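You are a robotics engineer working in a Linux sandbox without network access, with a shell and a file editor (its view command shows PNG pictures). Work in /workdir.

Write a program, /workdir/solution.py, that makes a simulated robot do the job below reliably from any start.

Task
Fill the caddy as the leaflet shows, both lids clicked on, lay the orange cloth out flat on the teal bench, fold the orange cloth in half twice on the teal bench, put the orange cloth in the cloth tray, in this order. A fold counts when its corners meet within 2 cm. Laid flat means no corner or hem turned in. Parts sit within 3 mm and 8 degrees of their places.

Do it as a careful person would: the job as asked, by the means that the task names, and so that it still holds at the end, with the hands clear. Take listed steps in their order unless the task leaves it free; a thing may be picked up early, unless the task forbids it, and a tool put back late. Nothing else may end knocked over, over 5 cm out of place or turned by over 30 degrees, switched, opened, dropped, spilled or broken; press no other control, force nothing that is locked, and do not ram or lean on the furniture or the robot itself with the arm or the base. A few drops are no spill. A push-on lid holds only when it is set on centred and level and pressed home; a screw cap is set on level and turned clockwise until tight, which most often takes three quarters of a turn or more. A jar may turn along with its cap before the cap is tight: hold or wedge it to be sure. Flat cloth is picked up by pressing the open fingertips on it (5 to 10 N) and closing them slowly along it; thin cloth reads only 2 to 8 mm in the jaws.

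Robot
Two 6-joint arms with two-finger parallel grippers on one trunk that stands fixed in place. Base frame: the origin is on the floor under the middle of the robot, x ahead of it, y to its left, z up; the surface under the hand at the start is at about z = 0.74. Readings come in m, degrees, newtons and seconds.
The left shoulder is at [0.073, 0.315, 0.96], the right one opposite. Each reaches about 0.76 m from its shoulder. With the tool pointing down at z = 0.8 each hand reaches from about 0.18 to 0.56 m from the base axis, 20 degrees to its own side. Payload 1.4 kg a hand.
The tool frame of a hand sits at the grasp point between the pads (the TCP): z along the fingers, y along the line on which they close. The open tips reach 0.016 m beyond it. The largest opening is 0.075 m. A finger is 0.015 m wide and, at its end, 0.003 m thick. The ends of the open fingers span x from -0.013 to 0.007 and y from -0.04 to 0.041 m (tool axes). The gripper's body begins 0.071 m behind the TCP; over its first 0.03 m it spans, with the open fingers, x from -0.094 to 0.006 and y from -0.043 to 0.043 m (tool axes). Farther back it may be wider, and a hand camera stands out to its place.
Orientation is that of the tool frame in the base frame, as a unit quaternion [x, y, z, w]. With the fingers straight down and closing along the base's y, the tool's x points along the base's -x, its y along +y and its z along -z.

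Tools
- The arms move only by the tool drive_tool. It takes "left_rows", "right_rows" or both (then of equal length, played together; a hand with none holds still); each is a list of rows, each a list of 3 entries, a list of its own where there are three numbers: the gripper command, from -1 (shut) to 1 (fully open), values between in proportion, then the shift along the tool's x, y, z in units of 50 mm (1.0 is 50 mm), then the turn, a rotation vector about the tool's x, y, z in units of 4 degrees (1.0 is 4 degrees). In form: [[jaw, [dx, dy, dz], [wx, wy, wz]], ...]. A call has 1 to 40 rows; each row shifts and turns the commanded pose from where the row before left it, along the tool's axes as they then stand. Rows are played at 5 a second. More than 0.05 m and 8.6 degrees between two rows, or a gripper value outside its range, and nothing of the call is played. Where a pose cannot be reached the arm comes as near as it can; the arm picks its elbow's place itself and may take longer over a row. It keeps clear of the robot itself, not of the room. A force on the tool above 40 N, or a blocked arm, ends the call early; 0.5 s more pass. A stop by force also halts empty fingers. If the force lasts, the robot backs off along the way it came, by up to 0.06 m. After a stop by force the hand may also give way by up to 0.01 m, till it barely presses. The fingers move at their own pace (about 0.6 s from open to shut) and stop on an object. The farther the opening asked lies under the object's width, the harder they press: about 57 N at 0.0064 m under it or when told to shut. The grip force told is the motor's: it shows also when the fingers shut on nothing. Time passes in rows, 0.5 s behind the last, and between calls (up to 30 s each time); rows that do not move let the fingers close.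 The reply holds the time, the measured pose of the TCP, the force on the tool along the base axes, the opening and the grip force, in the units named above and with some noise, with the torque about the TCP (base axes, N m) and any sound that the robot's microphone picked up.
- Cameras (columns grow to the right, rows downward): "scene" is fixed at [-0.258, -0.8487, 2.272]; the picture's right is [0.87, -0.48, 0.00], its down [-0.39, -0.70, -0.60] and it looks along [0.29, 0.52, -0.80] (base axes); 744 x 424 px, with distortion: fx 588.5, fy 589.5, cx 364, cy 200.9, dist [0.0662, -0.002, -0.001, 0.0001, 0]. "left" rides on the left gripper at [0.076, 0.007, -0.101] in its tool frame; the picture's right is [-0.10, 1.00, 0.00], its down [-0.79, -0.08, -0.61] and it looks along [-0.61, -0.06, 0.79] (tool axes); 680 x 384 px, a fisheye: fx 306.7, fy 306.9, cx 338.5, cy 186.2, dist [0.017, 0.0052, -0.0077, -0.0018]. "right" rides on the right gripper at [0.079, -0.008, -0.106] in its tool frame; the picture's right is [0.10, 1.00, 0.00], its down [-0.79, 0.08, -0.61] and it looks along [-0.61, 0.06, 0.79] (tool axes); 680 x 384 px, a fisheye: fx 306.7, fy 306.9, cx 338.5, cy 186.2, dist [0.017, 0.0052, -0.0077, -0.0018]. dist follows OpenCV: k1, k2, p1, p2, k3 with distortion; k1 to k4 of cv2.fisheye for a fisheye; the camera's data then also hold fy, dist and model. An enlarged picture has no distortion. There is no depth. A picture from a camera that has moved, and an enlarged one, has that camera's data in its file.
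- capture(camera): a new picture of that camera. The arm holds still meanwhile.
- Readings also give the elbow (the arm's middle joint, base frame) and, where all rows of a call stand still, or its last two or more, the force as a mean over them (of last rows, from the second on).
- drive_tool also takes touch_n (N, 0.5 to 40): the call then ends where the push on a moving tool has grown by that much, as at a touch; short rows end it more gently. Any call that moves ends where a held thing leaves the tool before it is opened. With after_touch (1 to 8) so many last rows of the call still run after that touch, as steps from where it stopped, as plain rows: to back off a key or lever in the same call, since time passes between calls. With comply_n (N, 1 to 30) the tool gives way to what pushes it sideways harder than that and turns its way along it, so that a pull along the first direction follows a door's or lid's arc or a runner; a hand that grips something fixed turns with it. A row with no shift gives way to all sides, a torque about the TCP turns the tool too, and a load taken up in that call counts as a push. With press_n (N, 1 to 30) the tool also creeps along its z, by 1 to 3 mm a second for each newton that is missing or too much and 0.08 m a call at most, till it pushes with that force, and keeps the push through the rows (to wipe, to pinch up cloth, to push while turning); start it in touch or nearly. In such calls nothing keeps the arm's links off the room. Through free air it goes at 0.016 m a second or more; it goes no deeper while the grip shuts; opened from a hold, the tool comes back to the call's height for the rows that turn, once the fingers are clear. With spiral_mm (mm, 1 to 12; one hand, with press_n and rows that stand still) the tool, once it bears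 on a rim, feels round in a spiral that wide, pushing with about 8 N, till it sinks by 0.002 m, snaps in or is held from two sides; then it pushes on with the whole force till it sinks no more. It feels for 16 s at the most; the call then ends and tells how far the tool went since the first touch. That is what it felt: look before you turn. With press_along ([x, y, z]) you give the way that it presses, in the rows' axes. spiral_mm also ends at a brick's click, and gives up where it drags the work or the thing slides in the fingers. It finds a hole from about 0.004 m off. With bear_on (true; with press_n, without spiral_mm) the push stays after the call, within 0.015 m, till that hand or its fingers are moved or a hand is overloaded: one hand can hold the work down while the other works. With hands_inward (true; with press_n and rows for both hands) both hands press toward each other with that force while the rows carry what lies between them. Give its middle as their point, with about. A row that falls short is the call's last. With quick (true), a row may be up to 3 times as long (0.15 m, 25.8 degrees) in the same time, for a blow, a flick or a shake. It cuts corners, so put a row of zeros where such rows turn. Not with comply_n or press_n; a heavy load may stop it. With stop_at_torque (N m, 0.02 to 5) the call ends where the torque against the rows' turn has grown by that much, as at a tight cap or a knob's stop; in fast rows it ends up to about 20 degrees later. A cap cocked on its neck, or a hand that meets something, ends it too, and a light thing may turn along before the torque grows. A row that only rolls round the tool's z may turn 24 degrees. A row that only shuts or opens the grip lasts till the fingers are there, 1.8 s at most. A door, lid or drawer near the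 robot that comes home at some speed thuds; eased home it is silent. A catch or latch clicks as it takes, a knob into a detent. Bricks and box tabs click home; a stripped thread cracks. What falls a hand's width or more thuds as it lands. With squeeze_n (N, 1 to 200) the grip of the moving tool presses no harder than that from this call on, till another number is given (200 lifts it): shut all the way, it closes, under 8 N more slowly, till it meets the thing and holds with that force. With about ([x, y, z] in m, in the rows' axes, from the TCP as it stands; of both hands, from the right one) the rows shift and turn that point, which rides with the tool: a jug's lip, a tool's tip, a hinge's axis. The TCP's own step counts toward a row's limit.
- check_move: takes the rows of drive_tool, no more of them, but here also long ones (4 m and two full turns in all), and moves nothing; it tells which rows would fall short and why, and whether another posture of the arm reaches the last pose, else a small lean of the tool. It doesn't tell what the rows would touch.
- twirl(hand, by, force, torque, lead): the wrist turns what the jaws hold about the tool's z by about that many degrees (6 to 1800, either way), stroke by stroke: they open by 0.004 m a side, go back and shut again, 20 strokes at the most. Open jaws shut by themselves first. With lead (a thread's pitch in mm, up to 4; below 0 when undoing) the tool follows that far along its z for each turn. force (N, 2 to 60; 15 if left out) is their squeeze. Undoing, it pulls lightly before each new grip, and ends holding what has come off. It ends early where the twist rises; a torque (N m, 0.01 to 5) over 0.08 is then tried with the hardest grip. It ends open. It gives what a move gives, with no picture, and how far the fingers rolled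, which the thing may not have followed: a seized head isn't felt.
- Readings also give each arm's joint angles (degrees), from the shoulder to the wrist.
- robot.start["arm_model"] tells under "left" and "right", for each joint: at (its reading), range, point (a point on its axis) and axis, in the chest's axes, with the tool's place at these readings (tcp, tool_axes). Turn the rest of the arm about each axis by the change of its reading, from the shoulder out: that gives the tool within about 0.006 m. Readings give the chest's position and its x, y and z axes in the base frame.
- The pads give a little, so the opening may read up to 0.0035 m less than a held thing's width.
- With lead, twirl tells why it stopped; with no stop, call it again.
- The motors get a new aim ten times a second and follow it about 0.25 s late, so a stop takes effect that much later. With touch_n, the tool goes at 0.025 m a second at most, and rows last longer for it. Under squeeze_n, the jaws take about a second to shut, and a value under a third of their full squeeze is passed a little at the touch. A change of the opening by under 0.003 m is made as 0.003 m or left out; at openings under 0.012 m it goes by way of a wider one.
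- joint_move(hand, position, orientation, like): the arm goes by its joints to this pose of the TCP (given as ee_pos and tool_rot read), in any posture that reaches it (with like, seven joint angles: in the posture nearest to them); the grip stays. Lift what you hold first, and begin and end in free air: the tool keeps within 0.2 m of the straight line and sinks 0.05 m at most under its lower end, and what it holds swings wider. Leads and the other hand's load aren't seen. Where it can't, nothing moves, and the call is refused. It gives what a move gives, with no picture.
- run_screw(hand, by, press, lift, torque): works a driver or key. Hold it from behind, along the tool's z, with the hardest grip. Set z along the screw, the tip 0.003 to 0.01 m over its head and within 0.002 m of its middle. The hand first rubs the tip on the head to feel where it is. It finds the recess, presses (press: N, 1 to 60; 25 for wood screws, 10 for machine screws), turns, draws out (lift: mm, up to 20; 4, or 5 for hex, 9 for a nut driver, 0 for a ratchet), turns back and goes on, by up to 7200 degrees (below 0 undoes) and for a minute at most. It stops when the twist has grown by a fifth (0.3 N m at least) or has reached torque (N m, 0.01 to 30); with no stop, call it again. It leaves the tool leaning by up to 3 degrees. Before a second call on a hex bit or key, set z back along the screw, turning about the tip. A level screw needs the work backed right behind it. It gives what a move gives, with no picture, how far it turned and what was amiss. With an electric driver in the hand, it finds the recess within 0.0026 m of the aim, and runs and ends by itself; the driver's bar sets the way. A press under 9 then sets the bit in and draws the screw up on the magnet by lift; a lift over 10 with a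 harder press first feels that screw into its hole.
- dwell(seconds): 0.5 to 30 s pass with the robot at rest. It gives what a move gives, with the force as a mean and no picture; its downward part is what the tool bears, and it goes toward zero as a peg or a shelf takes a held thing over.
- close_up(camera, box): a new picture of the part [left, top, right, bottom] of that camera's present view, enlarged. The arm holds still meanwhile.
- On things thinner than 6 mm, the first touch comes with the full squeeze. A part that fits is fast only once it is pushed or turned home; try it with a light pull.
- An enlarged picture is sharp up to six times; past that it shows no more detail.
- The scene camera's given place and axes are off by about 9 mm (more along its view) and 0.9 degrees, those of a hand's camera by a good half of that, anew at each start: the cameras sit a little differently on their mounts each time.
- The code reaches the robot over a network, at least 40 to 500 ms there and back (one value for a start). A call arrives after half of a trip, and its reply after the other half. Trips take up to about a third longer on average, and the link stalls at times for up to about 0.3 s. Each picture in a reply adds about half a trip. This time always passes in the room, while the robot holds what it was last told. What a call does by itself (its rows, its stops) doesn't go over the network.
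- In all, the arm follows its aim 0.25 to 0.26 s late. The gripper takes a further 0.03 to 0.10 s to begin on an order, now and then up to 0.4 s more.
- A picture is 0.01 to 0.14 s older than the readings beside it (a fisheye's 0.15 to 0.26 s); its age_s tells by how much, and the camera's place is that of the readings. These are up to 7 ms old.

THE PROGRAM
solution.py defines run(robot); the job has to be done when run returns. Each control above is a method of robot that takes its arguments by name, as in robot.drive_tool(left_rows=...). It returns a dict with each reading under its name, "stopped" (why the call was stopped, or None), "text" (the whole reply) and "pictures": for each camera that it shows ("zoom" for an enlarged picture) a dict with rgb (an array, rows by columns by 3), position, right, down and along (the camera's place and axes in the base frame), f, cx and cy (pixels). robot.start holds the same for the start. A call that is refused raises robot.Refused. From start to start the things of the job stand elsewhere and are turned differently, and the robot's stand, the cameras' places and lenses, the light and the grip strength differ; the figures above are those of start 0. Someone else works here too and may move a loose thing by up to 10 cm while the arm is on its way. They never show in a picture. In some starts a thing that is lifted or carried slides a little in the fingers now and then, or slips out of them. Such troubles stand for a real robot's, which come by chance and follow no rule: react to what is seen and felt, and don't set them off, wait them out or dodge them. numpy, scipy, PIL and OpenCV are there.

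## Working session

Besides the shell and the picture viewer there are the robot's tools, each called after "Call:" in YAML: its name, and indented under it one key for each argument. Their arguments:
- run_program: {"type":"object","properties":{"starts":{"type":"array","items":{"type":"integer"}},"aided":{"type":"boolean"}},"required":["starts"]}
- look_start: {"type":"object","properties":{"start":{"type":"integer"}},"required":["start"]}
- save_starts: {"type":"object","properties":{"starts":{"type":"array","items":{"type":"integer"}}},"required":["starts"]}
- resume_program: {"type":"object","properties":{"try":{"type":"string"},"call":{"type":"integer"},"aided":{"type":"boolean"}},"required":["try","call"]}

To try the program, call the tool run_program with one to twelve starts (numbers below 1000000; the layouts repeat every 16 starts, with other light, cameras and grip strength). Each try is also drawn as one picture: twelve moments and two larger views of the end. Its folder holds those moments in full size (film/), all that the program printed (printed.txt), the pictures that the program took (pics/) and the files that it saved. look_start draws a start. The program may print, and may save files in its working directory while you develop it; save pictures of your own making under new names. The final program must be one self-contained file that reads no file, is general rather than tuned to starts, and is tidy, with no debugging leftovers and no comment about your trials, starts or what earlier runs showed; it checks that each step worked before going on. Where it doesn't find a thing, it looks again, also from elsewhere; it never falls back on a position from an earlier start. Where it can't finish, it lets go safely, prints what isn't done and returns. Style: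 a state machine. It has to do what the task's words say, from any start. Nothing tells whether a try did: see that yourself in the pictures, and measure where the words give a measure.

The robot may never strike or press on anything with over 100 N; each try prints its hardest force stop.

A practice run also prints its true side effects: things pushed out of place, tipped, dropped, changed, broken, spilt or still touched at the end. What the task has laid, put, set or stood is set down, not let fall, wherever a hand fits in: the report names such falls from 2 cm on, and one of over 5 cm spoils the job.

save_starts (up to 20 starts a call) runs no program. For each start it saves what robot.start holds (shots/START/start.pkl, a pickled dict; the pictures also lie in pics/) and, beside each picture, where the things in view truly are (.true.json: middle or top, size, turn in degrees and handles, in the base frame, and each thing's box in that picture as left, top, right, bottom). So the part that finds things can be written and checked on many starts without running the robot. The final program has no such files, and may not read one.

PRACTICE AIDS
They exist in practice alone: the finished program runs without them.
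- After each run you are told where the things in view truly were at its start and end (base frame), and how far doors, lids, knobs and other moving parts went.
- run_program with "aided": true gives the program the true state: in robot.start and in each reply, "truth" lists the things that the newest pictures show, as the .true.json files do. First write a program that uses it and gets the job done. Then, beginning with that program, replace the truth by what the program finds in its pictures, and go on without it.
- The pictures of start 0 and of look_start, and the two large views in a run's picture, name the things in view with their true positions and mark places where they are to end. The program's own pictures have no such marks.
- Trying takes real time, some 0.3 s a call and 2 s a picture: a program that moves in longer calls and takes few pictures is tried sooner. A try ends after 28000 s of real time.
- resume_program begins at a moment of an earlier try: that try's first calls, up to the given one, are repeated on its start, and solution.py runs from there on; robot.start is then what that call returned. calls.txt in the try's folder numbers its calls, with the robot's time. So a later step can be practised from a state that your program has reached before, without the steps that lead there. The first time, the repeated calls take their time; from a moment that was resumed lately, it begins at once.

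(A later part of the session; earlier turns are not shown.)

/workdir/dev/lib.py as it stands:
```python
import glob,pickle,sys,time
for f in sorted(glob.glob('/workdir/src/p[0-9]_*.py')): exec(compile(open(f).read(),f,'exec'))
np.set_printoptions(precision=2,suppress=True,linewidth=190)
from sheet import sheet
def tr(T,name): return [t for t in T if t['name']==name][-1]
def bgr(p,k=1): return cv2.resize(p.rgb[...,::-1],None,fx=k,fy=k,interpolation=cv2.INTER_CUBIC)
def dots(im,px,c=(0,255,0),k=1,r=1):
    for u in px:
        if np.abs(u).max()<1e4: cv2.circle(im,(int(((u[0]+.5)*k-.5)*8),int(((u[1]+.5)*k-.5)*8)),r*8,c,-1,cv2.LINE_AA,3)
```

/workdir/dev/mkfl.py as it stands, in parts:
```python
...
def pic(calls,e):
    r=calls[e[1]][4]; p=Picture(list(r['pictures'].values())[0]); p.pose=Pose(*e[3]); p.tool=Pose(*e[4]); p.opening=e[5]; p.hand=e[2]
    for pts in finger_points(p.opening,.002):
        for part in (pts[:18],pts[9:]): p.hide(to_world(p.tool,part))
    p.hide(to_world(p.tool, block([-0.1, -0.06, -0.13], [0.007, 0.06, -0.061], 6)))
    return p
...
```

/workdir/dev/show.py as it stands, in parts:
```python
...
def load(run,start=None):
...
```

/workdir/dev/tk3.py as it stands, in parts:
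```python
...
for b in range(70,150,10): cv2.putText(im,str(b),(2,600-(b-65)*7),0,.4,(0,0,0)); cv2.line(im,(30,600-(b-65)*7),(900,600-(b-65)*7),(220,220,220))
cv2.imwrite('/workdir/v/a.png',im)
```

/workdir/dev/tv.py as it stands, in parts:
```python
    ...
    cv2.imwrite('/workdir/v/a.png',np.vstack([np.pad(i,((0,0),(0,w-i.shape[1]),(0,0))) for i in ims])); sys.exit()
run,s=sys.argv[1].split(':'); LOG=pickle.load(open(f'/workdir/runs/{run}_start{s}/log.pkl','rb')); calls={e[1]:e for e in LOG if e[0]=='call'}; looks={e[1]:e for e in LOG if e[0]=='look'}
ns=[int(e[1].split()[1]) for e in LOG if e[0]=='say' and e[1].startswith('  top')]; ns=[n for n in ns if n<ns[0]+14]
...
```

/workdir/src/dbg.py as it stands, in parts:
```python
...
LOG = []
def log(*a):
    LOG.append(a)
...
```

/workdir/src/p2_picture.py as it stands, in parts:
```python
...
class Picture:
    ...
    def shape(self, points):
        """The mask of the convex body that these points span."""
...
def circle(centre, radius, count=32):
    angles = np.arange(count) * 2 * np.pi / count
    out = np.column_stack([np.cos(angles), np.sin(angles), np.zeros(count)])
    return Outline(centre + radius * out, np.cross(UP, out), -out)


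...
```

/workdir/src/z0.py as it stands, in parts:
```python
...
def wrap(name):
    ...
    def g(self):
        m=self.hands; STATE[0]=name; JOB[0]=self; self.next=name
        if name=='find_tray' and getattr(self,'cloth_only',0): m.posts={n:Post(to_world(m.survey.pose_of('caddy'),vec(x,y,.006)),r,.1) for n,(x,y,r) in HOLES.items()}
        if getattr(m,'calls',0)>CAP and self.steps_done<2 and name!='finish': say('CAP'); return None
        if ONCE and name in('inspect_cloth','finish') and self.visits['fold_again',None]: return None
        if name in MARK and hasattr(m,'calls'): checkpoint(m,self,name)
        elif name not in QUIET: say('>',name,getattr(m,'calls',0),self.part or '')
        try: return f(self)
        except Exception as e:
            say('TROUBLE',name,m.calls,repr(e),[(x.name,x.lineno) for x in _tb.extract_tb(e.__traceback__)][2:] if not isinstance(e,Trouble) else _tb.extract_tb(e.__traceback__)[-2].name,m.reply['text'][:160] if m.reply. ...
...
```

Call:
run_program:
  starts: [162,178,194,148,164,180,152,168,184,159,175,191]
  aided: true

```text
start 162: the program ran to its end; ended at 605 s after 293 calls; force stops 0; side effects: none; picture: runs/108_start162/film.png
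truly, at the start (base frame, m): blue pump dispenser middle [0.413, 0.322, 0.777], turned -68.0 degrees; white swab tube middle [0.389, 0.248, 0.779], turned -22.0 degrees; yellow cleaner dropper middle [0.452, 0.469, 0.785], turned -152.0 degrees; red dust blower middle [0.48, 0.157, 0.79], turned -32.0 degrees; steel dispenser lid middle [0.352, 0.42, 0.747], turned -159.0 degrees; green tube lid middle [0.309, 0.345, 0.747], turned 142.0 degrees; orange cloth middle [0.433, -0.058, 0.758], its own corners [[0.456, -0.034, 0.741], [0.484, -0.102, 0.741], [0.317, -0.062, 0.741], [0.383, 0.083, 0.742]], 31% lying open; teal bench top [0.54, 0.05, 0.74], turned -90.0 degrees; cloth tray top [0.435, -0.35, 0.744], turned -90.0 degrees; cloth tray middle [0.435, -0.35, 0.752], turned -90.0 degrees; cleaning caddy middle [0.535, 0.31, 0.753], turned -90.0 degrees
truly, at the end (base frame, m): blue pump dispenser middle [0.413, 0.322, 0.777], turned -68.0 degrees; white swab tube middle [0.389, 0.248, 0.779], turned -22.0 degrees; yellow cleaner dropper middle [0.452, 0.469, 0.785], turned -152.0 degrees; red dust blower middle [0.48, 0.157, 0.79], turned -32.0 degrees; steel dispenser lid middle [0.352, 0.42, 0.747], turned -159.0 degrees; green tube lid middle [0.309, 0.345, 0.747], turned 142.0 degrees; orange cloth middle [0.486, -0.055, 0.741], its own corners [[0.325, 0.094, 0.741], [0.639, 0.104, 0.741], [0.648, -0.202, 0.741], [0.338, -0.218, 0.741]], 99% lying open; teal bench top [0.54, 0.05, 0.74], turned -90.0 degrees; cloth tray top [0.435, -0.35, 0.744], turned -90.0 degrees; cloth tray middle [0.435, -0.35, 0.752], turned -90.0 degrees; cleaning caddy middle [0.535, 0.31, 0.753], turned -90.0 degrees; leaflet middle [0.71, 0.327, 0.873], turned -91.0 degrees
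spread_cloth: the cloth is not in the fingers
lift_corners: the cloth is not in the fingers
lift_corners: the cloth is not in the fingers

start 178: the program ran to its end; ended at 764 s after 296 calls; force stops 0; side effects: none; picture: runs/108_start178/film.png
truly, at the start (base frame, m): blue pump dispenser middle [0.413, 0.322, 0.777], turned -68.0 degrees; white swab tube middle [0.389, 0.248, 0.779], turned -22.0 degrees; yellow cleaner dropper middle [0.452, 0.469, 0.785], turned -152.0 degrees; red dust blower middle [0.48, 0.157, 0.79], turned -32.0 degrees; steel dispenser lid middle [0.352, 0.42, 0.747], turned -159.0 degrees; green tube lid middle [0.309, 0.345, 0.747], turned 142.0 degrees; orange cloth middle [0.433, -0.058, 0.758], its own corners [[0.456, -0.034, 0.741], [0.484, -0.102, 0.741], [0.317, -0.062, 0.741], [0.383, 0.083, 0.742]], 31% lying open; teal bench top [0.54, 0.05, 0.74], turned -90.0 degrees; cloth tray top [0.435, -0.35, 0.744], turned -90.0 degrees; cleaning caddy middle [0.535, 0.31, 0.753], turned -90.0 degrees; cloth tray middle [0.435, -0.35, 0.752], turned -90.0 degrees; leaflet middle [0.71, 0.327, 0.873], turned -91.0 degrees
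truly, at the end (base frame, m): blue pump dispenser middle [0.413, 0.322, 0.777], turned -68.0 degrees; white swab tube middle [0.389, 0.248, 0.779], turned -22.0 degrees; yellow cleaner dropper middle [0.452, 0.469, 0.785], turned -152.0 degrees; red dust blower middle [0.48, 0.157, 0.79], turned -32.0 degrees; steel dispenser lid middle [0.352, 0.42, 0.747], turned -159.0 degrees; green tube lid middle [0.309, 0.345, 0.747], turned 142.0 degrees; orange cloth middle [0.485, -0.042, 0.742], its own corners [[0.646, -0.196, 0.741], [0.348, -0.182, 0.744], [0.328, 0.115, 0.747], [0.641, 0.113, 0.743]], 95% lying open; teal bench top [0.54, 0.05, 0.74], turned -90.0 degrees; cloth tray top [0.435, -0.35, 0.744], turned -90.0 degrees; cloth tray middle [0.435, -0.35, 0.752], turned -90.0 degrees; cleaning caddy middle [0.535, 0.31, 0.753], turned -90.0 degrees; leaflet middle [0.71, 0.327, 0.873], turned -91.0 degrees

start 194: the program ran to its end; ended at 779 s after 293 calls; force stops 0; side effects: none; picture: runs/108_start194/film.png
truly, at the start (base frame, m): blue pump dispenser middle [0.413, 0.322, 0.777], turned -68.0 degrees; white swab tube middle [0.389, 0.248, 0.779], turned -22.0 degrees; yellow cleaner dropper middle [0.452, 0.469, 0.785], turned -152.0 degrees; red dust blower middle [0.48, 0.157, 0.79], turned -32.0 degrees; steel dispenser lid middle [0.352, 0.42, 0.747], turned -159.0 degrees; green tube lid middle [0.309, 0.345, 0.747], turned 142.0 degrees; orange cloth middle [0.433, -0.058, 0.758], its own corners [[0.456, -0.034, 0.741], [0.484, -0.102, 0.741], [0.317, -0.062, 0.741], [0.383, 0.083, 0.742]], 31% lying open; teal bench top [0.54, 0.05, 0.74], turned -90.0 degrees; cloth tray top [0.435, -0.35, 0.744],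 turned -90.0 degrees; cloth tray middle [0.435, -0.35, 0.752], turned -90.0 degrees; cleaning caddy middle [0.535, 0.31, 0.753], turned -90.0 degrees
truly, at the end (base frame, m): blue pump dispenser middle [0.413, 0.322, 0.777], turned -68.0 degrees; white swab tube middle [0.389, 0.248, 0.779], turned -22.0 degrees; yellow cleaner dropper middle [0.452, 0.469, 0.785], turned -152.0 degrees; red dust blower middle [0.581, 0.148, 0.761], turned -30.0 degrees; steel dispenser lid middle [0.352, 0.42, 0.747], turned -159.0 degrees; green tube lid middle [0.309, 0.345, 0.747], turned 142.0 degrees; orange cloth middle [0.439, -0.031, 0.746], its own corners [[0.596, -0.152, 0.741], [0.353, -0.185, 0.741], [0.312, 0.074, 0.746], [0.534, 0.115, 0.741]], 76% lying open; teal bench top [0.54, 0.05, 0.74], turned -90.0 degrees; cloth tray top [0.435, -0.35, 0.744], turned -90.0 degrees; cloth tray middle [0.435, -0.35, 0.752], turned -90.0 degrees; cleaning caddy middle [0.535, 0.31, 0.753], turned -90.0 degrees
spread_cloth: the cloth is not in the fingers
spread_cloth: the cloth is not in the fingers

start 148: the program ran to its end; ended at 692 s after 297 calls; force stops 0; side effects: none; picture: runs/108_start148/film.png
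truly, at the start (base frame, m): blue pump dispenser middle [0.353, 0.221, 0.777], turned -99.0 degrees; white swab tube middle [0.337, 0.405, 0.779], turned -62.0 degrees; yellow cleaner dropper middle [0.336, 0.497, 0.785], turned -129.0 degrees; red dust blower middle [0.235, 0.38, 0.79], turned -4.0 degrees; steel dispenser lid middle [0.251, 0.295, 0.747], turned -146.0 degrees; green tube lid middle [0.488, 0.452, 0.747], turned 153.0 degrees; orange cloth middle [0.409, -0.073, 0.757], its own corners [[0.433, -0.067, 0.741], [0.447, -0.13, 0.74], [0.293, -0.056, 0.741], [0.367, 0.072, 0.742]], 31% lying open; teal bench top [0.49, 0.05, 0.74], turned -90.0 degrees; cloth tray top [0.385, -0.35, 0.744], turned -90.0 degrees; cleaning caddy middle [0.485, 0.31, 0.753], turned -90.0 degrees; cloth tray middle [0.385, -0.35, 0.752], turned -90.0 degrees; leaflet middle [0.649, 0.372, 0.873], turned -93.0 degrees
truly, at the end (base frame, m): blue pump dispenser middle [0.353, 0.221, 0.777], turned -99.0 degrees; white swab tube middle [0.337, 0.405, 0.779], turned -62.0 degrees; yellow cleaner dropper middle [0.336, 0.497, 0.785], turned -129.0 degrees; steel dispenser lid middle [0.251, 0.295, 0.747], turned -146.0 degrees; orange cloth middle [0.482, -0.055, 0.742], its own corners [[0.337, 0.106, 0.741], [0.647, 0.089, 0.741], [0.633, -0.219, 0.747], [0.323, -0.195, 0.741]], 97% lying open; teal bench top [0.49, 0.05, 0.74], turned -90.0 degrees; cloth tray top [0.385, -0.35, 0.744], turned -90.0 degrees; cleaning caddy middle [0.485, 0.31, 0.753], turned -90.0 degrees; cloth tray middle [0.385, -0.35, 0.752], turned -90.0 degrees; leaflet middle [0.648, 0.379, 0.873], turned -93.0 degrees
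lift_corners: the cloth is not in the fingers
lift_corners: the cloth is not in the fingers

start 164: the program ran to its end; ended at 597 s after 292 calls; force stops 0; side effects: none; picture: runs/108_start164/film.png
truly, at the start (base frame, m): blue pump dispenser middle [0.353, 0.221, 0.777], turned -99.0 degrees; white swab tube middle [0.337, 0.405, 0.779], turned -62.0 degrees; yellow cleaner dropper middle [0.336, 0.497, 0.785], turned -129.0 degrees; red dust blower middle [0.235, 0.38, 0.79], turned -4.0 degrees; steel dispenser lid middle [0.251, 0.295, 0.747], turned -146.0 degrees; green tube lid middle [0.488, 0.452, 0.747], turned 153.0 degrees; orange cloth middle [0.409, -0.073, 0.757], its own corners [[0.433, -0.067, 0.741], [0.447, -0.13, 0.74], [0.293, -0.056, 0.741], [0.367, 0.072, 0.742]], 31% lying open; teal bench top [0.49, 0.05, 0.74], turned -90.0 degrees; cloth tray top [0.385, -0.35, 0.744], turned -90.0 degrees; cleaning caddy middle [0.485, 0.31, 0.753], turned -90.0 degrees; cloth tray middle [0.385, -0.35, 0.752], turned -90.0 degrees; leaflet middle [0.649, 0.372, 0.873], turned -93.0 degrees
truly, at the end (base frame, m): blue pump dispenser middle [0.353, 0.221, 0.777], turned -99.0 degrees; white swab tube middle [0.337, 0.405, 0.779], turned -62.0 degrees; yellow cleaner dropper middle [0.336, 0.497, 0.785], turned -129.0 degrees; red dust blower middle [0.235, 0.38, 0.79], turned -4.0 degrees; steel dispenser lid middle [0.251, 0.295, 0.747], turned -146.0 degrees; green tube lid middle [0.488, 0.452, 0.747], turned 153.0 degrees; orange cloth middle [0.43, -0.043, 0.741], its own corners [[0.272, 0.112, 0.741], [0.587, 0.114, 0.741], [0.584, -0.2, 0.744], [0.269, -0.193, 0.741]], 100% lying open; teal bench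 top [0.49, 0.05, 0.74], turned -90.0 degrees; cloth tray top [0.385, -0.35, 0.744], turned -90.0 degrees; cloth tray middle [0.385, -0.35, 0.752], turned -90.0 degrees; cleaning caddy middle [0.485, 0.31, 0.753], turned -90.0 degrees
lift_corners: the cloth is not in the fingers
lift_corners: the cloth is not in the fingers

start 180: the program ran to its end; ended at 733 s after 305 calls; force stops 0; side effects: none; picture: runs/108_start180/film.png
truly, at the start (base frame, m): blue pump dispenser middle [0.353, 0.221, 0.777], turned -99.0 degrees; white swab tube middle [0.337, 0.405, 0.779], turned -62.0 degrees; yellow cleaner dropper middle [0.336, 0.497, 0.785], turned -129.0 degrees; red dust blower middle [0.235, 0.38, 0.79], turned -4.0 degrees; steel dispenser lid middle [0.251, 0.295, 0.747], turned -146.0 degrees; green tube lid middle [0.488, 0.452, 0.747], turned 153.0 degrees; orange cloth middle [0.409, -0.073, 0.757], its own corners [[0.433, -0.067, 0.741], [0.447, -0.13, 0.74], [0.293, -0.056, 0.741], [0.367, 0.072, 0.742]], 31% lying open; teal bench top [0.49, 0.05, 0.74], turned -90.0 degrees; cloth tray top [0.385, -0.35, 0.744], turned -90.0 degrees; cleaning caddy middle [0.485, 0.31, 0.753], turned -90.0 degrees; cloth tray middle [0.385, -0.35, 0.752], turned -90.0 degrees
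truly, at the end (base frame, m): blue pump dispenser middle [0.353, 0.221, 0.777], turned -99.0 degrees; white swab tube middle [0.337, 0.405, 0.779], turned -62.0 degrees; red dust blower middle [0.235, 0.38, 0.79], turned -4.0 degrees; steel dispenser lid middle [0.251, 0.295, 0.747], turned -146.0 degrees; orange cloth middle [0.372, -0.031, 0.744], its own corners [[0.531, -0.178, 0.741], [0.23, -0.172, 0.745], [0.229, 0.092, 0.753], [0.491, 0.107, 0.741]], 82% lying open; teal bench top [0.49, 0.05, 0.74], turned -90.0 degrees; cloth tray top [0.385, -0.35, 0.744], turned -90.0 degrees; cloth tray middle [0.385, -0.35, 0.752], turned -90.0 degrees; cleaning caddy middle [0.485, 0.31, 0.753], turned -90.0 degrees
spread_cloth: a move was stopped: stopped in row 6 (left hand): the held thing left the tool; the commanded pose is now the measured one

start 152: the program ran to its end; ended at 653 s after 293 calls; force stops 0; side effects: none; picture: runs/108_start152/film.png
truly, at the start (base frame, m): blue pump dispenser middle [0.388, 0.235, 0.777], turned -68.0 degrees; white swab tube middle [0.254, 0.307, 0.779], turned 134.0 degrees; yellow cleaner dropper middle [0.346, 0.366, 0.785], turned -122.0 degrees; red dust blower middle [0.467, 0.152, 0.79], turned 127.0 degrees; steel dispenser lid middle [0.299, 0.154, 0.747], turned 71.0 degrees; green tube lid middle [0.482, 0.479, 0.747], turned 112.0 degrees; orange cloth middle [0.379, -0.032, 0.758], its own corners [[0.409, -0.001, 0.741], [0.431, -0.084, 0.74], [0.26, -0.059, 0.741], [0.309, 0.101, 0.743]], 31% lying open; teal bench top [0.49, 0.05, 0.74], turned -90.0 degrees; cloth tray top [0.385, -0.35, 0.744], turned -90.0 degrees; cleaning caddy middle [0.485, 0.31, 0.753], turned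 -90.0 degrees; cloth tray middle [0.385, -0.35, 0.752], turned -90.0 degrees; leaflet middle [0.674, 0.42, 0.873], turned -92.0 degrees
truly, at the end (base frame, m): blue pump dispenser middle [0.388, 0.235, 0.777], turned -68.0 degrees; white swab tube middle [0.254, 0.307, 0.779], turned 134.0 degrees; yellow cleaner dropper middle [0.346, 0.366, 0.785], turned -122.0 degrees; red dust blower middle [0.467, 0.152, 0.79], turned 127.0 degrees; steel dispenser lid middle [0.299, 0.154, 0.747], turned 71.0 degrees; green tube lid middle [0.482, 0.479, 0.747], turned 112.0 degrees; orange cloth middle [0.475, -0.044, 0.742], its own corners [[0.629, -0.195, 0.746], [0.324, -0.168, 0.741], [0.321, 0.111, 0.741], [0.636, 0.108, 0.741]], 96% lying open; teal bench top [0.49, 0.05, 0.74], turned -90.0 degrees; cloth tray top [0.385, -0.35, 0.744], turned -90.0 degrees; cleaning caddy middle [0.485, 0.31, 0.753], turned -90.0 degrees; cloth tray middle [0.385, -0.35, 0.752], turned -90.0 degrees; leaflet middle [0.674, 0.42, 0.873], turned -92.0 degrees

start 168: the program ran to its end; ended at 608 s after 295 calls; force stops 0; side effects: none; picture: runs/108_start168/film.png
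truly, at the start (base frame, m): blue pump dispenser middle [0.388, 0.235, 0.777], turned -68.0 degrees; white swab tube middle [0.254, 0.307, 0.779], turned 134.0 degrees; yellow cleaner dropper middle [0.346, 0.366, 0.785], turned -122.0 degrees; red dust blower middle [0.467, 0.152, 0.79], turned 127.0 degrees; steel dispenser lid middle [0.299, 0.154, 0.747], turned 71.0 degrees; green tube lid middle [0.482, 0.479, 0.747], turned 112.0 degrees; orange cloth middle [0.379, -0.032, 0.758], its own corners [[0.409, -0.001, 0.741], [0.431, -0.084, 0.74], [0.26, -0.059, 0.741], [0.309, 0.101, 0.743]], 31% lying open; teal bench top [0.49, 0.05, 0.74], turned -90.0 degrees; cloth tray top [0.385, -0.35, 0.744], turned -90.0 degrees; cleaning caddy middle [0.485, 0.31, 0.753], turned -90.0 degrees; cloth tray middle [0.385, -0.35, 0.752], turned -90.0 degrees; leaflet middle [0.674, 0.42, 0.873], turned -92.0 degrees
truly, at the end (base frame, m): blue pump dispenser middle [0.388, 0.235, 0.777], turned -68.0 degrees; white swab tube middle [0.254, 0.307, 0.779], turned 134.0 degrees; yellow cleaner dropper middle [0.346, 0.366, 0.785], turned -122.0 degrees; red dust blower middle [0.468, 0.152, 0.79], turned 130.0 degrees; steel dispenser lid middle [0.299, 0.155, 0.747], turned 68.0 degrees; green tube lid middle [0.482, 0.479, 0.747], turned 112.0 degrees; orange cloth middle [0.431, -0.031, 0.741], its own corners [[0.595, 0.113, 0.746], [0.576, -0.193, 0.741], [0.266, -0.177, 0.741], [0.285, 0.138, 0.748]], 100% lying open; teal bench top [0.49, 0.05, 0.74], turned -90.0 degrees; cloth tray top [0.385, -0.35, 0.744], turned -90.0 degrees; cloth tray middle [0.385, -0.35, 0.752], turned -90.0 degrees; cleaning caddy middle [0.485, 0.31, 0.753], turned -90.0 degrees

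start 184: the program ran to its end; ended at 624 s after 294 calls; force stops 0; side effects: none; picture: runs/108_start184/film.png
truly, at the start (base frame, m): blue pump dispenser middle [0.388, 0.235, 0.777], turned -68.0 degrees; white swab tube middle [0.254, 0.307, 0.779], turned 134.0 degrees; yellow cleaner dropper middle [0.346, 0.366, 0.785], turned -122.0 degrees; red dust blower middle [0.467, 0.152, 0.79], turned 127.0 degrees; steel dispenser lid middle [0.299, 0.154, 0.747], turned 71.0 degrees; green tube lid middle [0.482, 0.479, 0.747], turned 112.0 degrees; orange cloth middle [0.379, -0.032, 0.758], its own corners [[0.409, -0.001, 0.741], [0.431, -0.084, 0.74], [0.26, -0.059, 0.741], [0.309, 0.101, 0.743]], 31% lying open; teal bench top [0.49, 0.05, 0.74], turned -90.0 degrees; cloth tray top [0.385, -0.35, 0.744], turned -90.0 degrees; cleaning caddy middle [0.485, 0.31, 0.753], turned -90.0 degrees; leaflet middle [0.674, 0.42, 0.873], turned -92.0 degrees; cloth tray middle [0.385, -0.35, 0.752], turned -90.0 degrees
truly, at the end (base frame, m): blue pump dispenser middle [0.388, 0.235, 0.777], turned -68.0 degrees; white swab tube middle [0.254, 0.307, 0.779], turned 134.0 degrees; yellow cleaner dropper middle [0.346, 0.366, 0.785], turned -122.0 degrees; red dust blower middle [0.467, 0.152, 0.79], turned 127.0 degrees; steel dispenser lid middle [0.299, 0.154, 0.747], turned 71.0 degrees; green tube lid middle [0.482, 0.479, 0.747], turned 112.0 degrees; orange cloth middle [0.427, -0.038, 0.741], its own corners [[0.279, 0.108, 0.749], [0.584, 0.117, 0.741], [0.582, -0.197, 0.744], [0.276, -0.184, 0.753]], 98% lying open; teal bench top [0.49, 0.05, 0.74], turned -90.0 degrees; cloth tray top [0.385, -0.35, 0.744], turned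 -90.0 degrees; cloth tray middle [0.385, -0.35, 0.752], turned -90.0 degrees; cleaning caddy middle [0.485, 0.31, 0.753], turned -90.0 degrees; leaflet middle [0.674, 0.42, 0.873], turned -92.0 degrees
spread_cloth: the cloth is not in the fingers
lift_corners: the cloth is not in the fingers
lift_corners: the cloth is not in the fingers

start 159: the program ran to its end; ended at 712 s after 295 calls; force stops 0; side effects: none; picture: runs/108_start159/film.png
truly, at the start (base frame, m): blue pump dispenser middle [0.392, 0.356, 0.777], turned -26.0 degrees; white swab tube middle [0.351, 0.418, 0.779], turned 91.0 degrees; yellow cleaner dropper middle [0.483, 0.571, 0.785], turned 5.0 degrees; red dust blower middle [0.448, 0.204, 0.79], turned -113.0 degrees; steel dispenser lid middle [0.279, 0.338, 0.747], turned -62.0 degrees; green tube lid middle [0.328, 0.493, 0.747], turned 177.0 degrees; orange cloth middle [0.458, -0.008, 0.756], its own corners [[0.499, 0.055, 0.741], [0.535, -0.02, 0.741], [0.359, -0.071, 0.741], [0.341, 0.103, 0.743]], 34% lying open; teal bench top [0.49, 0.1, 0.74], turned -90.0 degrees; cloth tray top [0.385, -0.3, 0.744], turned -90.0 degrees; cleaning caddy middle [0.485, 0.36, 0.753], turned -90.0 degrees; cloth tray middle [0.385, -0.3, 0.752], turned -90.0 degrees; leaflet middle [0.68, 0.434, 0.873], turned -91.0 degrees
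truly, at the end (base frame, m): blue pump dispenser middle [0.392, 0.356, 0.777], turned -26.0 degrees; white swab tube middle [0.351, 0.418, 0.779], turned 91.0 degrees; red dust blower middle [0.448, 0.204, 0.79], turned -112.0 degrees; steel dispenser lid middle [0.279, 0.338, 0.747], turned -62.0 degrees; green tube lid middle [0.328, 0.493, 0.747], turned 177.0 degrees; orange cloth middle [0.44, 0.011, 0.742], its own corners [[0.595, 0.158, 0.749], [0.589, -0.144, 0.741], [0.289, -0.142, 0.741], [0.304, 0.155, 0.751]], 94% lying open; teal bench top [0.49, 0.1, 0.74], turned -90.0 degrees; cloth tray top [0.385, -0.3, 0.744], turned -90.0 degrees; cloth tray middle [0.385, -0.3, 0.752], turned -90.0 degrees; cleaning caddy middle [0.485, 0.36, 0.753], turned -90.0 degrees
lift_corners: the cloth is not in the fingers
lift_corners: the cloth is not in the fingers

start 175: the program ran to its end; ended at 675 s after 296 calls; force stops 0; side effects: none; picture: runs/108_start175/film.png
truly, at the start (base frame, m): blue pump dispenser middle [0.392, 0.356, 0.777], turned -26.0 degrees; white swab tube middle [0.351, 0.418, 0.779], turned 91.0 degrees; yellow cleaner dropper middle [0.483, 0.571, 0.785], turned 5.0 degrees; red dust blower middle [0.448, 0.204, 0.79], turned -113.0 degrees; steel dispenser lid middle [0.279, 0.338, 0.747], turned -62.0 degrees; green tube lid middle [0.328, 0.493, 0.747], turned 177.0 degrees; orange cloth middle [0.458, -0.008, 0.756], its own corners [[0.499, 0.055, 0.741], [0.535, -0.02, 0.741], [0.359, -0.071, 0.741], [0.341, 0.103, 0.743]], 34% lying open; teal bench top [0.49, 0.1, 0.74], turned -90.0 degrees; cloth tray top [0.385, -0.3, 0.744], turned -90.0 degrees; cleaning caddy middle [0.485, 0.36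, 0.753], turned -90.0 degrees; cloth tray middle [0.385, -0.3, 0.752], turned -90.0 degrees
truly, at the end (base frame, m): blue pump dispenser middle [0.392, 0.356, 0.777], turned -26.0 degrees; white swab tube middle [0.351, 0.418, 0.779], turned 91.0 degrees; yellow cleaner dropper middle [0.483, 0.571, 0.785], turned 5.0 degrees; red dust blower middle [0.448, 0.204, 0.79], turned -113.0 degrees; steel dispenser lid middle [0.279, 0.338, 0.747], turned -62.0 degrees; green tube lid middle [0.328, 0.493, 0.747], turned 177.0 degrees; orange cloth middle [0.448, 0.024, 0.744], its own corners [[0.282, -0.119, 0.747], [0.361, 0.162, 0.741], [0.594, 0.181, 0.746], [0.595, -0.13, 0.757]], 88% lying open; teal bench top [0.49, 0.1, 0.74], turned -90.0 degrees; cloth tray top [0.385, -0.3, 0.744], turned -90.0 degrees; cloth tray middle [0.385, -0.3, 0.752], turned -90.0 degrees; cleaning caddy middle [0.485, 0.36, 0.753], turned -90.0 degrees
lift_corners: the cloth is not in the fingers
drag_cloth: the left hand finds no room at [0.568 0.167 0.741]
drag_cloth: the left hand finds no room at [0.567 0.168 0.741]

start 191: the program ran to its end; ended at 633 s after 297 calls; force stops 1, the hardest at 40 N; side effects: wiping cloth is still touched; picture: runs/108_start191/film.png
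truly, at the start (base frame, m): blue pump dispenser middle [0.392, 0.356, 0.777], turned -26.0 degrees; white swab tube middle [0.351, 0.418, 0.779], turned 91.0 degrees; yellow cleaner dropper middle [0.483, 0.571, 0.785], turned 5.0 degrees; red dust blower middle [0.448, 0.204, 0.79], turned -113.0 degrees; steel dispenser lid middle [0.279, 0.338, 0.747], turned -62.0 degrees; green tube lid middle [0.328, 0.493, 0.747], turned 177.0 degrees; orange cloth middle [0.458, -0.008, 0.756], its own corners [[0.499, 0.055, 0.741], [0.535, -0.02, 0.741], [0.359, -0.071, 0.741], [0.341, 0.103, 0.743]], 34% lying open; teal bench top [0.49, 0.1, 0.74], turned -90.0 degrees; cloth tray top [0.385, -0.3, 0.744], turned -90.0 degrees; cleaning caddy middle [0.485, 0.36, 0.753], turned -90.0 degrees; cloth tray middle [0.385, -0.3, 0.752], turned -90.0 degrees; leaflet middle [0.68, 0.434, 0.873], turned -91.0 degrees
truly, at the end (base frame, m): blue pump dispenser middle [0.392, 0.356, 0.777], turned -26.0 degrees; white swab tube middle [0.351, 0.418, 0.779], turned 91.0 degrees; yellow cleaner dropper middle [0.483, 0.571, 0.785], turned 5.0 degrees; red dust blower middle [0.448, 0.204, 0.79], turned -113.0 degrees; steel dispenser lid middle [0.279, 0.338, 0.747], turned -62.0 degrees; green tube lid middle [0.328, 0.493, 0.747], turned 177.0 degrees; orange cloth middle [0.442, 0.036, 0.742], its own corners [[0.297, -0.109, 0.741], [0.299, 0.179, 0.741], [0.595, 0.189, 0.745], [0.595, -0.123, 0.748]], 96% lying open; teal bench top [0.49, 0.1, 0.74], turned -90.0 degrees; cloth tray top [0.385, -0.3, 0.744], turned -90.0 degrees; cloth tray middle [0.385, -0.3, 0.752], turned -90.0 degrees; cleaning caddy middle [0.485, 0.36, 0.753], turned -90.0 degrees
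lift_corners: a move was stopped: stopped in row 5 (right hand): the held thing left the tool; the commanded pose is now the measured one
drag_cloth: a move was stopped: stopped in row 14 (right hand): the force on the tool passed its limit at 40 N (the readings are from after the stop); the commanded pose is now the measured one
lift_corners: the cloth is not in the fingers
```

```bash
cd /workdir/runs; for d in 108_*; do echo "== $d"; grep -E "tucks|TROU|checkpoint.*(lift|spread|fold)" $d/say.txt | sed 's/, /,/g; s/checkpoint //; s/ t=0//; s/Trouble//; s/the cloth is not in the fingers/NOT/' | cut -c1-130 | awk '/tucks/{printf "\n%s",$0; next}{printf " | %s",$0} END{print ""}'; done
```

```text
== 108_start148
 | 38 spread_cloth | 62 spread_cloth | 84 spread_cloth | 109 spread_cloth
  tucks 151 [0,1,2] keen [123,180,127,87] blunt [2,4,7,5] in [2,0,6,-3] z [1,1,1,1] | 151 lift_corners | TROUBLE lift_corners 161 ('NOT') shut 
  tucks 210 [0,1] keen [120,179,90,87] blunt [2,0,-3,1] in [1,-2,-5,-8] z [1,1,4,1] | 210 lift_corners
  tucks 266 [0,1] keen [135,161,97,87] blunt [3,7,1,3] in [-2,17,-3,-4] z [1,1,1,1] | 266 lift_corners | TROUBLE lift_corners 277 ('NOT') shut 
== 108_start152
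 | 40 spread_cloth | 62 spread_cloth | 86 spread_cloth | 111 spread_cloth
  tucks 157 [1,3] keen [98,133,71,115] blunt [1,35,0,2] in [-3,59,1,3] z [1,2,14,1] | 157 lift_corners | 209 spread_cloth
  tucks 265 [1,3] keen [86,119,92,125] blunt [-4,3,-1,3] in [-4,0,-8,-2] z [1,1,7,1] | 265 lift_corners
== 108_start159
 | 41 spread_cloth | 64 spread_cloth | 90 spread_cloth | 117 spread_cloth
  tucks 162 [0,1,2] keen [128,180,132,99] blunt [7,5,0,0] in [11,-2,1,4] z [12,1,1,11] | 162 lift_corners
  tucks 217 [0,1,2] keen [128,117,123,86] blunt [9,0,5,-2] in [15,-5,2,-4] z [13,1,1,8] | 217 lift_corners | TROUBLE lift_corners 228 ('NOT') shut 
  tucks 273 [0,1,2] keen [132,117,135,91] blunt [7,1,1,-5] in [12,-5,2,-5] z [12,1,1,7] | 273 lift_corners | TROUBLE lift_corners 284 ('NOT') shut 
== 108_start162
 | 40 spread_cloth | 64 spread_cloth | 120 spread_cloth | TROUBLE spread_cloth 131 ('NOT') shut  | 144 spread_cloth
  tucks 200 [0,1] keen [180,118,108,107] blunt [-1,1,3,2] in [-6,-3,-3,-5] z [1,1,1,1] | 200 lift_corners | TROUBLE lift_corners 209 ('NOT') shut 
  tucks 256 [0,1] keen [118,126,112,107] blunt [2,2,6,1] in [-4,-2,-4,-6] z [1,1,1,1] | 256 lift_corners | TROUBLE lift_corners 264 ('NOT') shut 
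== 108_start164
 | 38 spread_cloth | 60 spread_cloth
  tucks 121 [0,1] keen [119,120,96,107] blunt [0,1,0,1] in [-4,-3,-2,-7] z [1,1,6,1] | 121 lift_corners | TROUBLE lift_corners 130 ('NOT') shut 
  tucks 177 [0,1] keen [119,119,99,107] blunt [2,5,-2,3] in [-6,-1,-2,-5] z [1,1,4,1] | 177 lift_corners | TROUBLE lift_corners 188 ('NOT') shut 
  tucks 238 [1] keen [115,121,100,108] blunt [1,5,0,3] in [-5,1,-2,-6] z [1,1,4,1] | 238 lift_corners
  tucks 292 [0] keen [120,112,101,107] blunt [0,7,2,3] in [-4,1,-3,-3] z [1,1,4,1]
== 108_start168
 | 38 spread_cloth | 65 spread_cloth
  tucks 126 [0,1,2] keen [124,116,128,90] blunt [-1,-1,11,-1] in [4,-4,14,-5] z [7,1,1,6] | 126 lift_corners
  tucks 183 [0,1,2] keen [138,116,133,89] blunt [1,-1,8,-1] in [2,-8,4,-3] z [7,1,1,6] | 183 lift_corners
  tucks 240 [0,2] keen [125,115,128,93] blunt [1,-1,7,-2] in [3,-8,5,-3] z [7,1,1,6] | 240 lift_corners
  tucks 295 [0,2] keen [122,115,134,90] blunt [-2,1,6,-2] in [2,-6,3,-2] z [8,1,1,6]
== 108_start175
 | 41 spread_cloth | 65 spread_cloth | 93 spread_cloth | 116 spread_cloth | 140 spread_cloth
  tucks 202 [0,3] keen [123,94,72,125] blunt [2,-7,2,0] in [1,-4,0,-4] z [1,8,18,1] | 202 lift_corners | TROUBLE lift_corners 212 ('NOT') shut 
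  tucks 259 [0] keen [121,98,74,108] blunt [-2,-7,0,-1] in [-2,-4,-4,-4] z [1,7,17,6] | 259 lift_corners | TROUBLE drag_cloth 277 ('the left hand finds no room at [0.568 0.167 0.741]') _s2  | TROUBLE drag_cloth 286 ('the left hand finds no room at [0.567 0.168 0.741]') _s2 
== 108_start178
 | 46 spread_cloth | 75 spread_cloth | 104 spread_cloth | 128 spread_cloth | 151 spread_cloth | 173 spread_cloth | 194 spread_cloth | 216 spread_cloth
  tucks 260 [1] keen [94,125,87,95] blunt [-9,7,0,4] in [-13,1,-9,5] z [4,1,1,7] | 260 lift_corners
== 108_start180
 | 38 spread_cloth | 59 spread_cloth
  tucks 101 [1,3] keen [111,120,94,136] blunt [-1,7,-1,30] in [2,2,-3,58] z [11,1,4,1] | 101 lift_corners | 151 spread_cloth | 203 spread_cloth | TROUBLE spread_cloth 213 ('a move was stopped: stopped in row 6 (left hand): the held thing left the tool; the commanded pose is n | 224 spread_cloth | 266 spread_cloth | 290 spread_cloth
== 108_start184
 | 42 spread_cloth | 65 spread_cloth | 90 spread_cloth | 144 spread_cloth | TROUBLE spread_cloth 153 ('NOT') shut  | 164 spread_cloth
  tucks 223 [0,1] keen [125,131,87,105] blunt [1,5,-3,9] in [-1,10,-7,2] z [5,11,4,1] | 223 lift_corners | TROUBLE lift_corners 232 ('NOT') shut 
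  tucks 278 [0,1] keen [122,137,95,107] blunt [-2,1,1,4] in [-2,4,-6,-2] z [5,11,2,1] | 278 lift_corners | TROUBLE lift_corners 289 ('NOT') shut 
== 108_start191
 | 41 spread_cloth | 64 spread_cloth | 90 spread_cloth | 113 spread_cloth
  tucks 173 [0] keen [118,111,94,101] blunt [5,3,-2,0] in [-1,0,-6,-4] z [1,1,11,6] | 173 lift_corners
  tucks 226 [1] keen [108,120,98,101] blunt [7,2,-1,2] in [2,0,-4,-5] z [1,1,9,6] | 226 lift_corners | TROUBLE lift_corners 237 ('a move was stopped: stopped in row 5 (right hand): the held thing left the tool; the commanded pose is  | TROUBLE drag_cloth 255 ('a move was stopped: stopped in row 14 (right hand): the force on the tool passed its limit at 40 N (the r
  tucks 286 [0,1] keen [119,120,97,99] blunt [9,6,-2,3] in [3,0,-7,-1] z [1,1,8,5] | 286 lift_corners | TROUBLE lift_corners 297 ('NOT') shut 
== 108_start194
 | 46 spread_cloth | 70 spread_cloth | 94 spread_cloth | 115 spread_cloth | TROUBLE spread_cloth 124 ('NOT') shut  | 137 spread_cloth | 156 spread_cloth | TROUBLE spread_cloth 165 ('NOT') shut  | 178 spread_cloth | 230 spread_cloth
  tucks 274 [0,1,3] keen [145,128,107,131] blunt [21,5,7,-4] in [38,-1,5,-1] z [12,1,1,1] | 274 lift_corners
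```

```bash
cd /workdir/dev; cat > kv.py <<'E'
from mkfl import *
import subprocess
if len(sys.argv)>2:
    ps=[subprocess.Popen(['python3','kv.py',a]) for a in sys.argv[1:]]; [p.wait() for p in ps]
    ims=[cv2.imread('/tmp/k_%s.png'%a) for a in sys.argv[1:]]; w=max(i.shape[1] for i in ims)
    cv2.imwrite('/workdir/v/a.png',np.vstack([np.pad(i,((0,0),(0,w-i.shape[1]),(0,0))) for i in ims])); sys.exit()
run,s,k=sys.argv[1].split(':'); LOG=pickle.load(open(f'/workdir/runs/{run}_start{s}/log.pkl','rb')); calls={e[1]:e for e in LOG if e[0]=='call'}
K=[e for e in LOG if e[0]=='keen'][4*int(k):4*int(k)+3]; row=[]
for _,n,o,t in K:
    raw=calls[n][4]['pictures']['zoom']['rgb']; row.append(cv2.resize(raw[...,::-1],(272,154)))
    im=np.full((154,154,3),255,np.uint8); u=np.int32((t[:2]-o)[:,::-1]*1800+77); cv2.polylines(im,[u],True,(0,0,255)); cv2.circle(im,(77,77),2,(0,0,0)); cv2.putText(im,sys.argv[1],(2,12),0,.4,(0,0,0)); row.append(im)
cv2.imwrite('/tmp/k_%s.png'%sys.argv[1],np.hstack(row))
E
python3 kv.py 108:164:0 108:148:0 108:159:1 108:168:1 108:162:0 108:148:2
```

```text
(no output)
```

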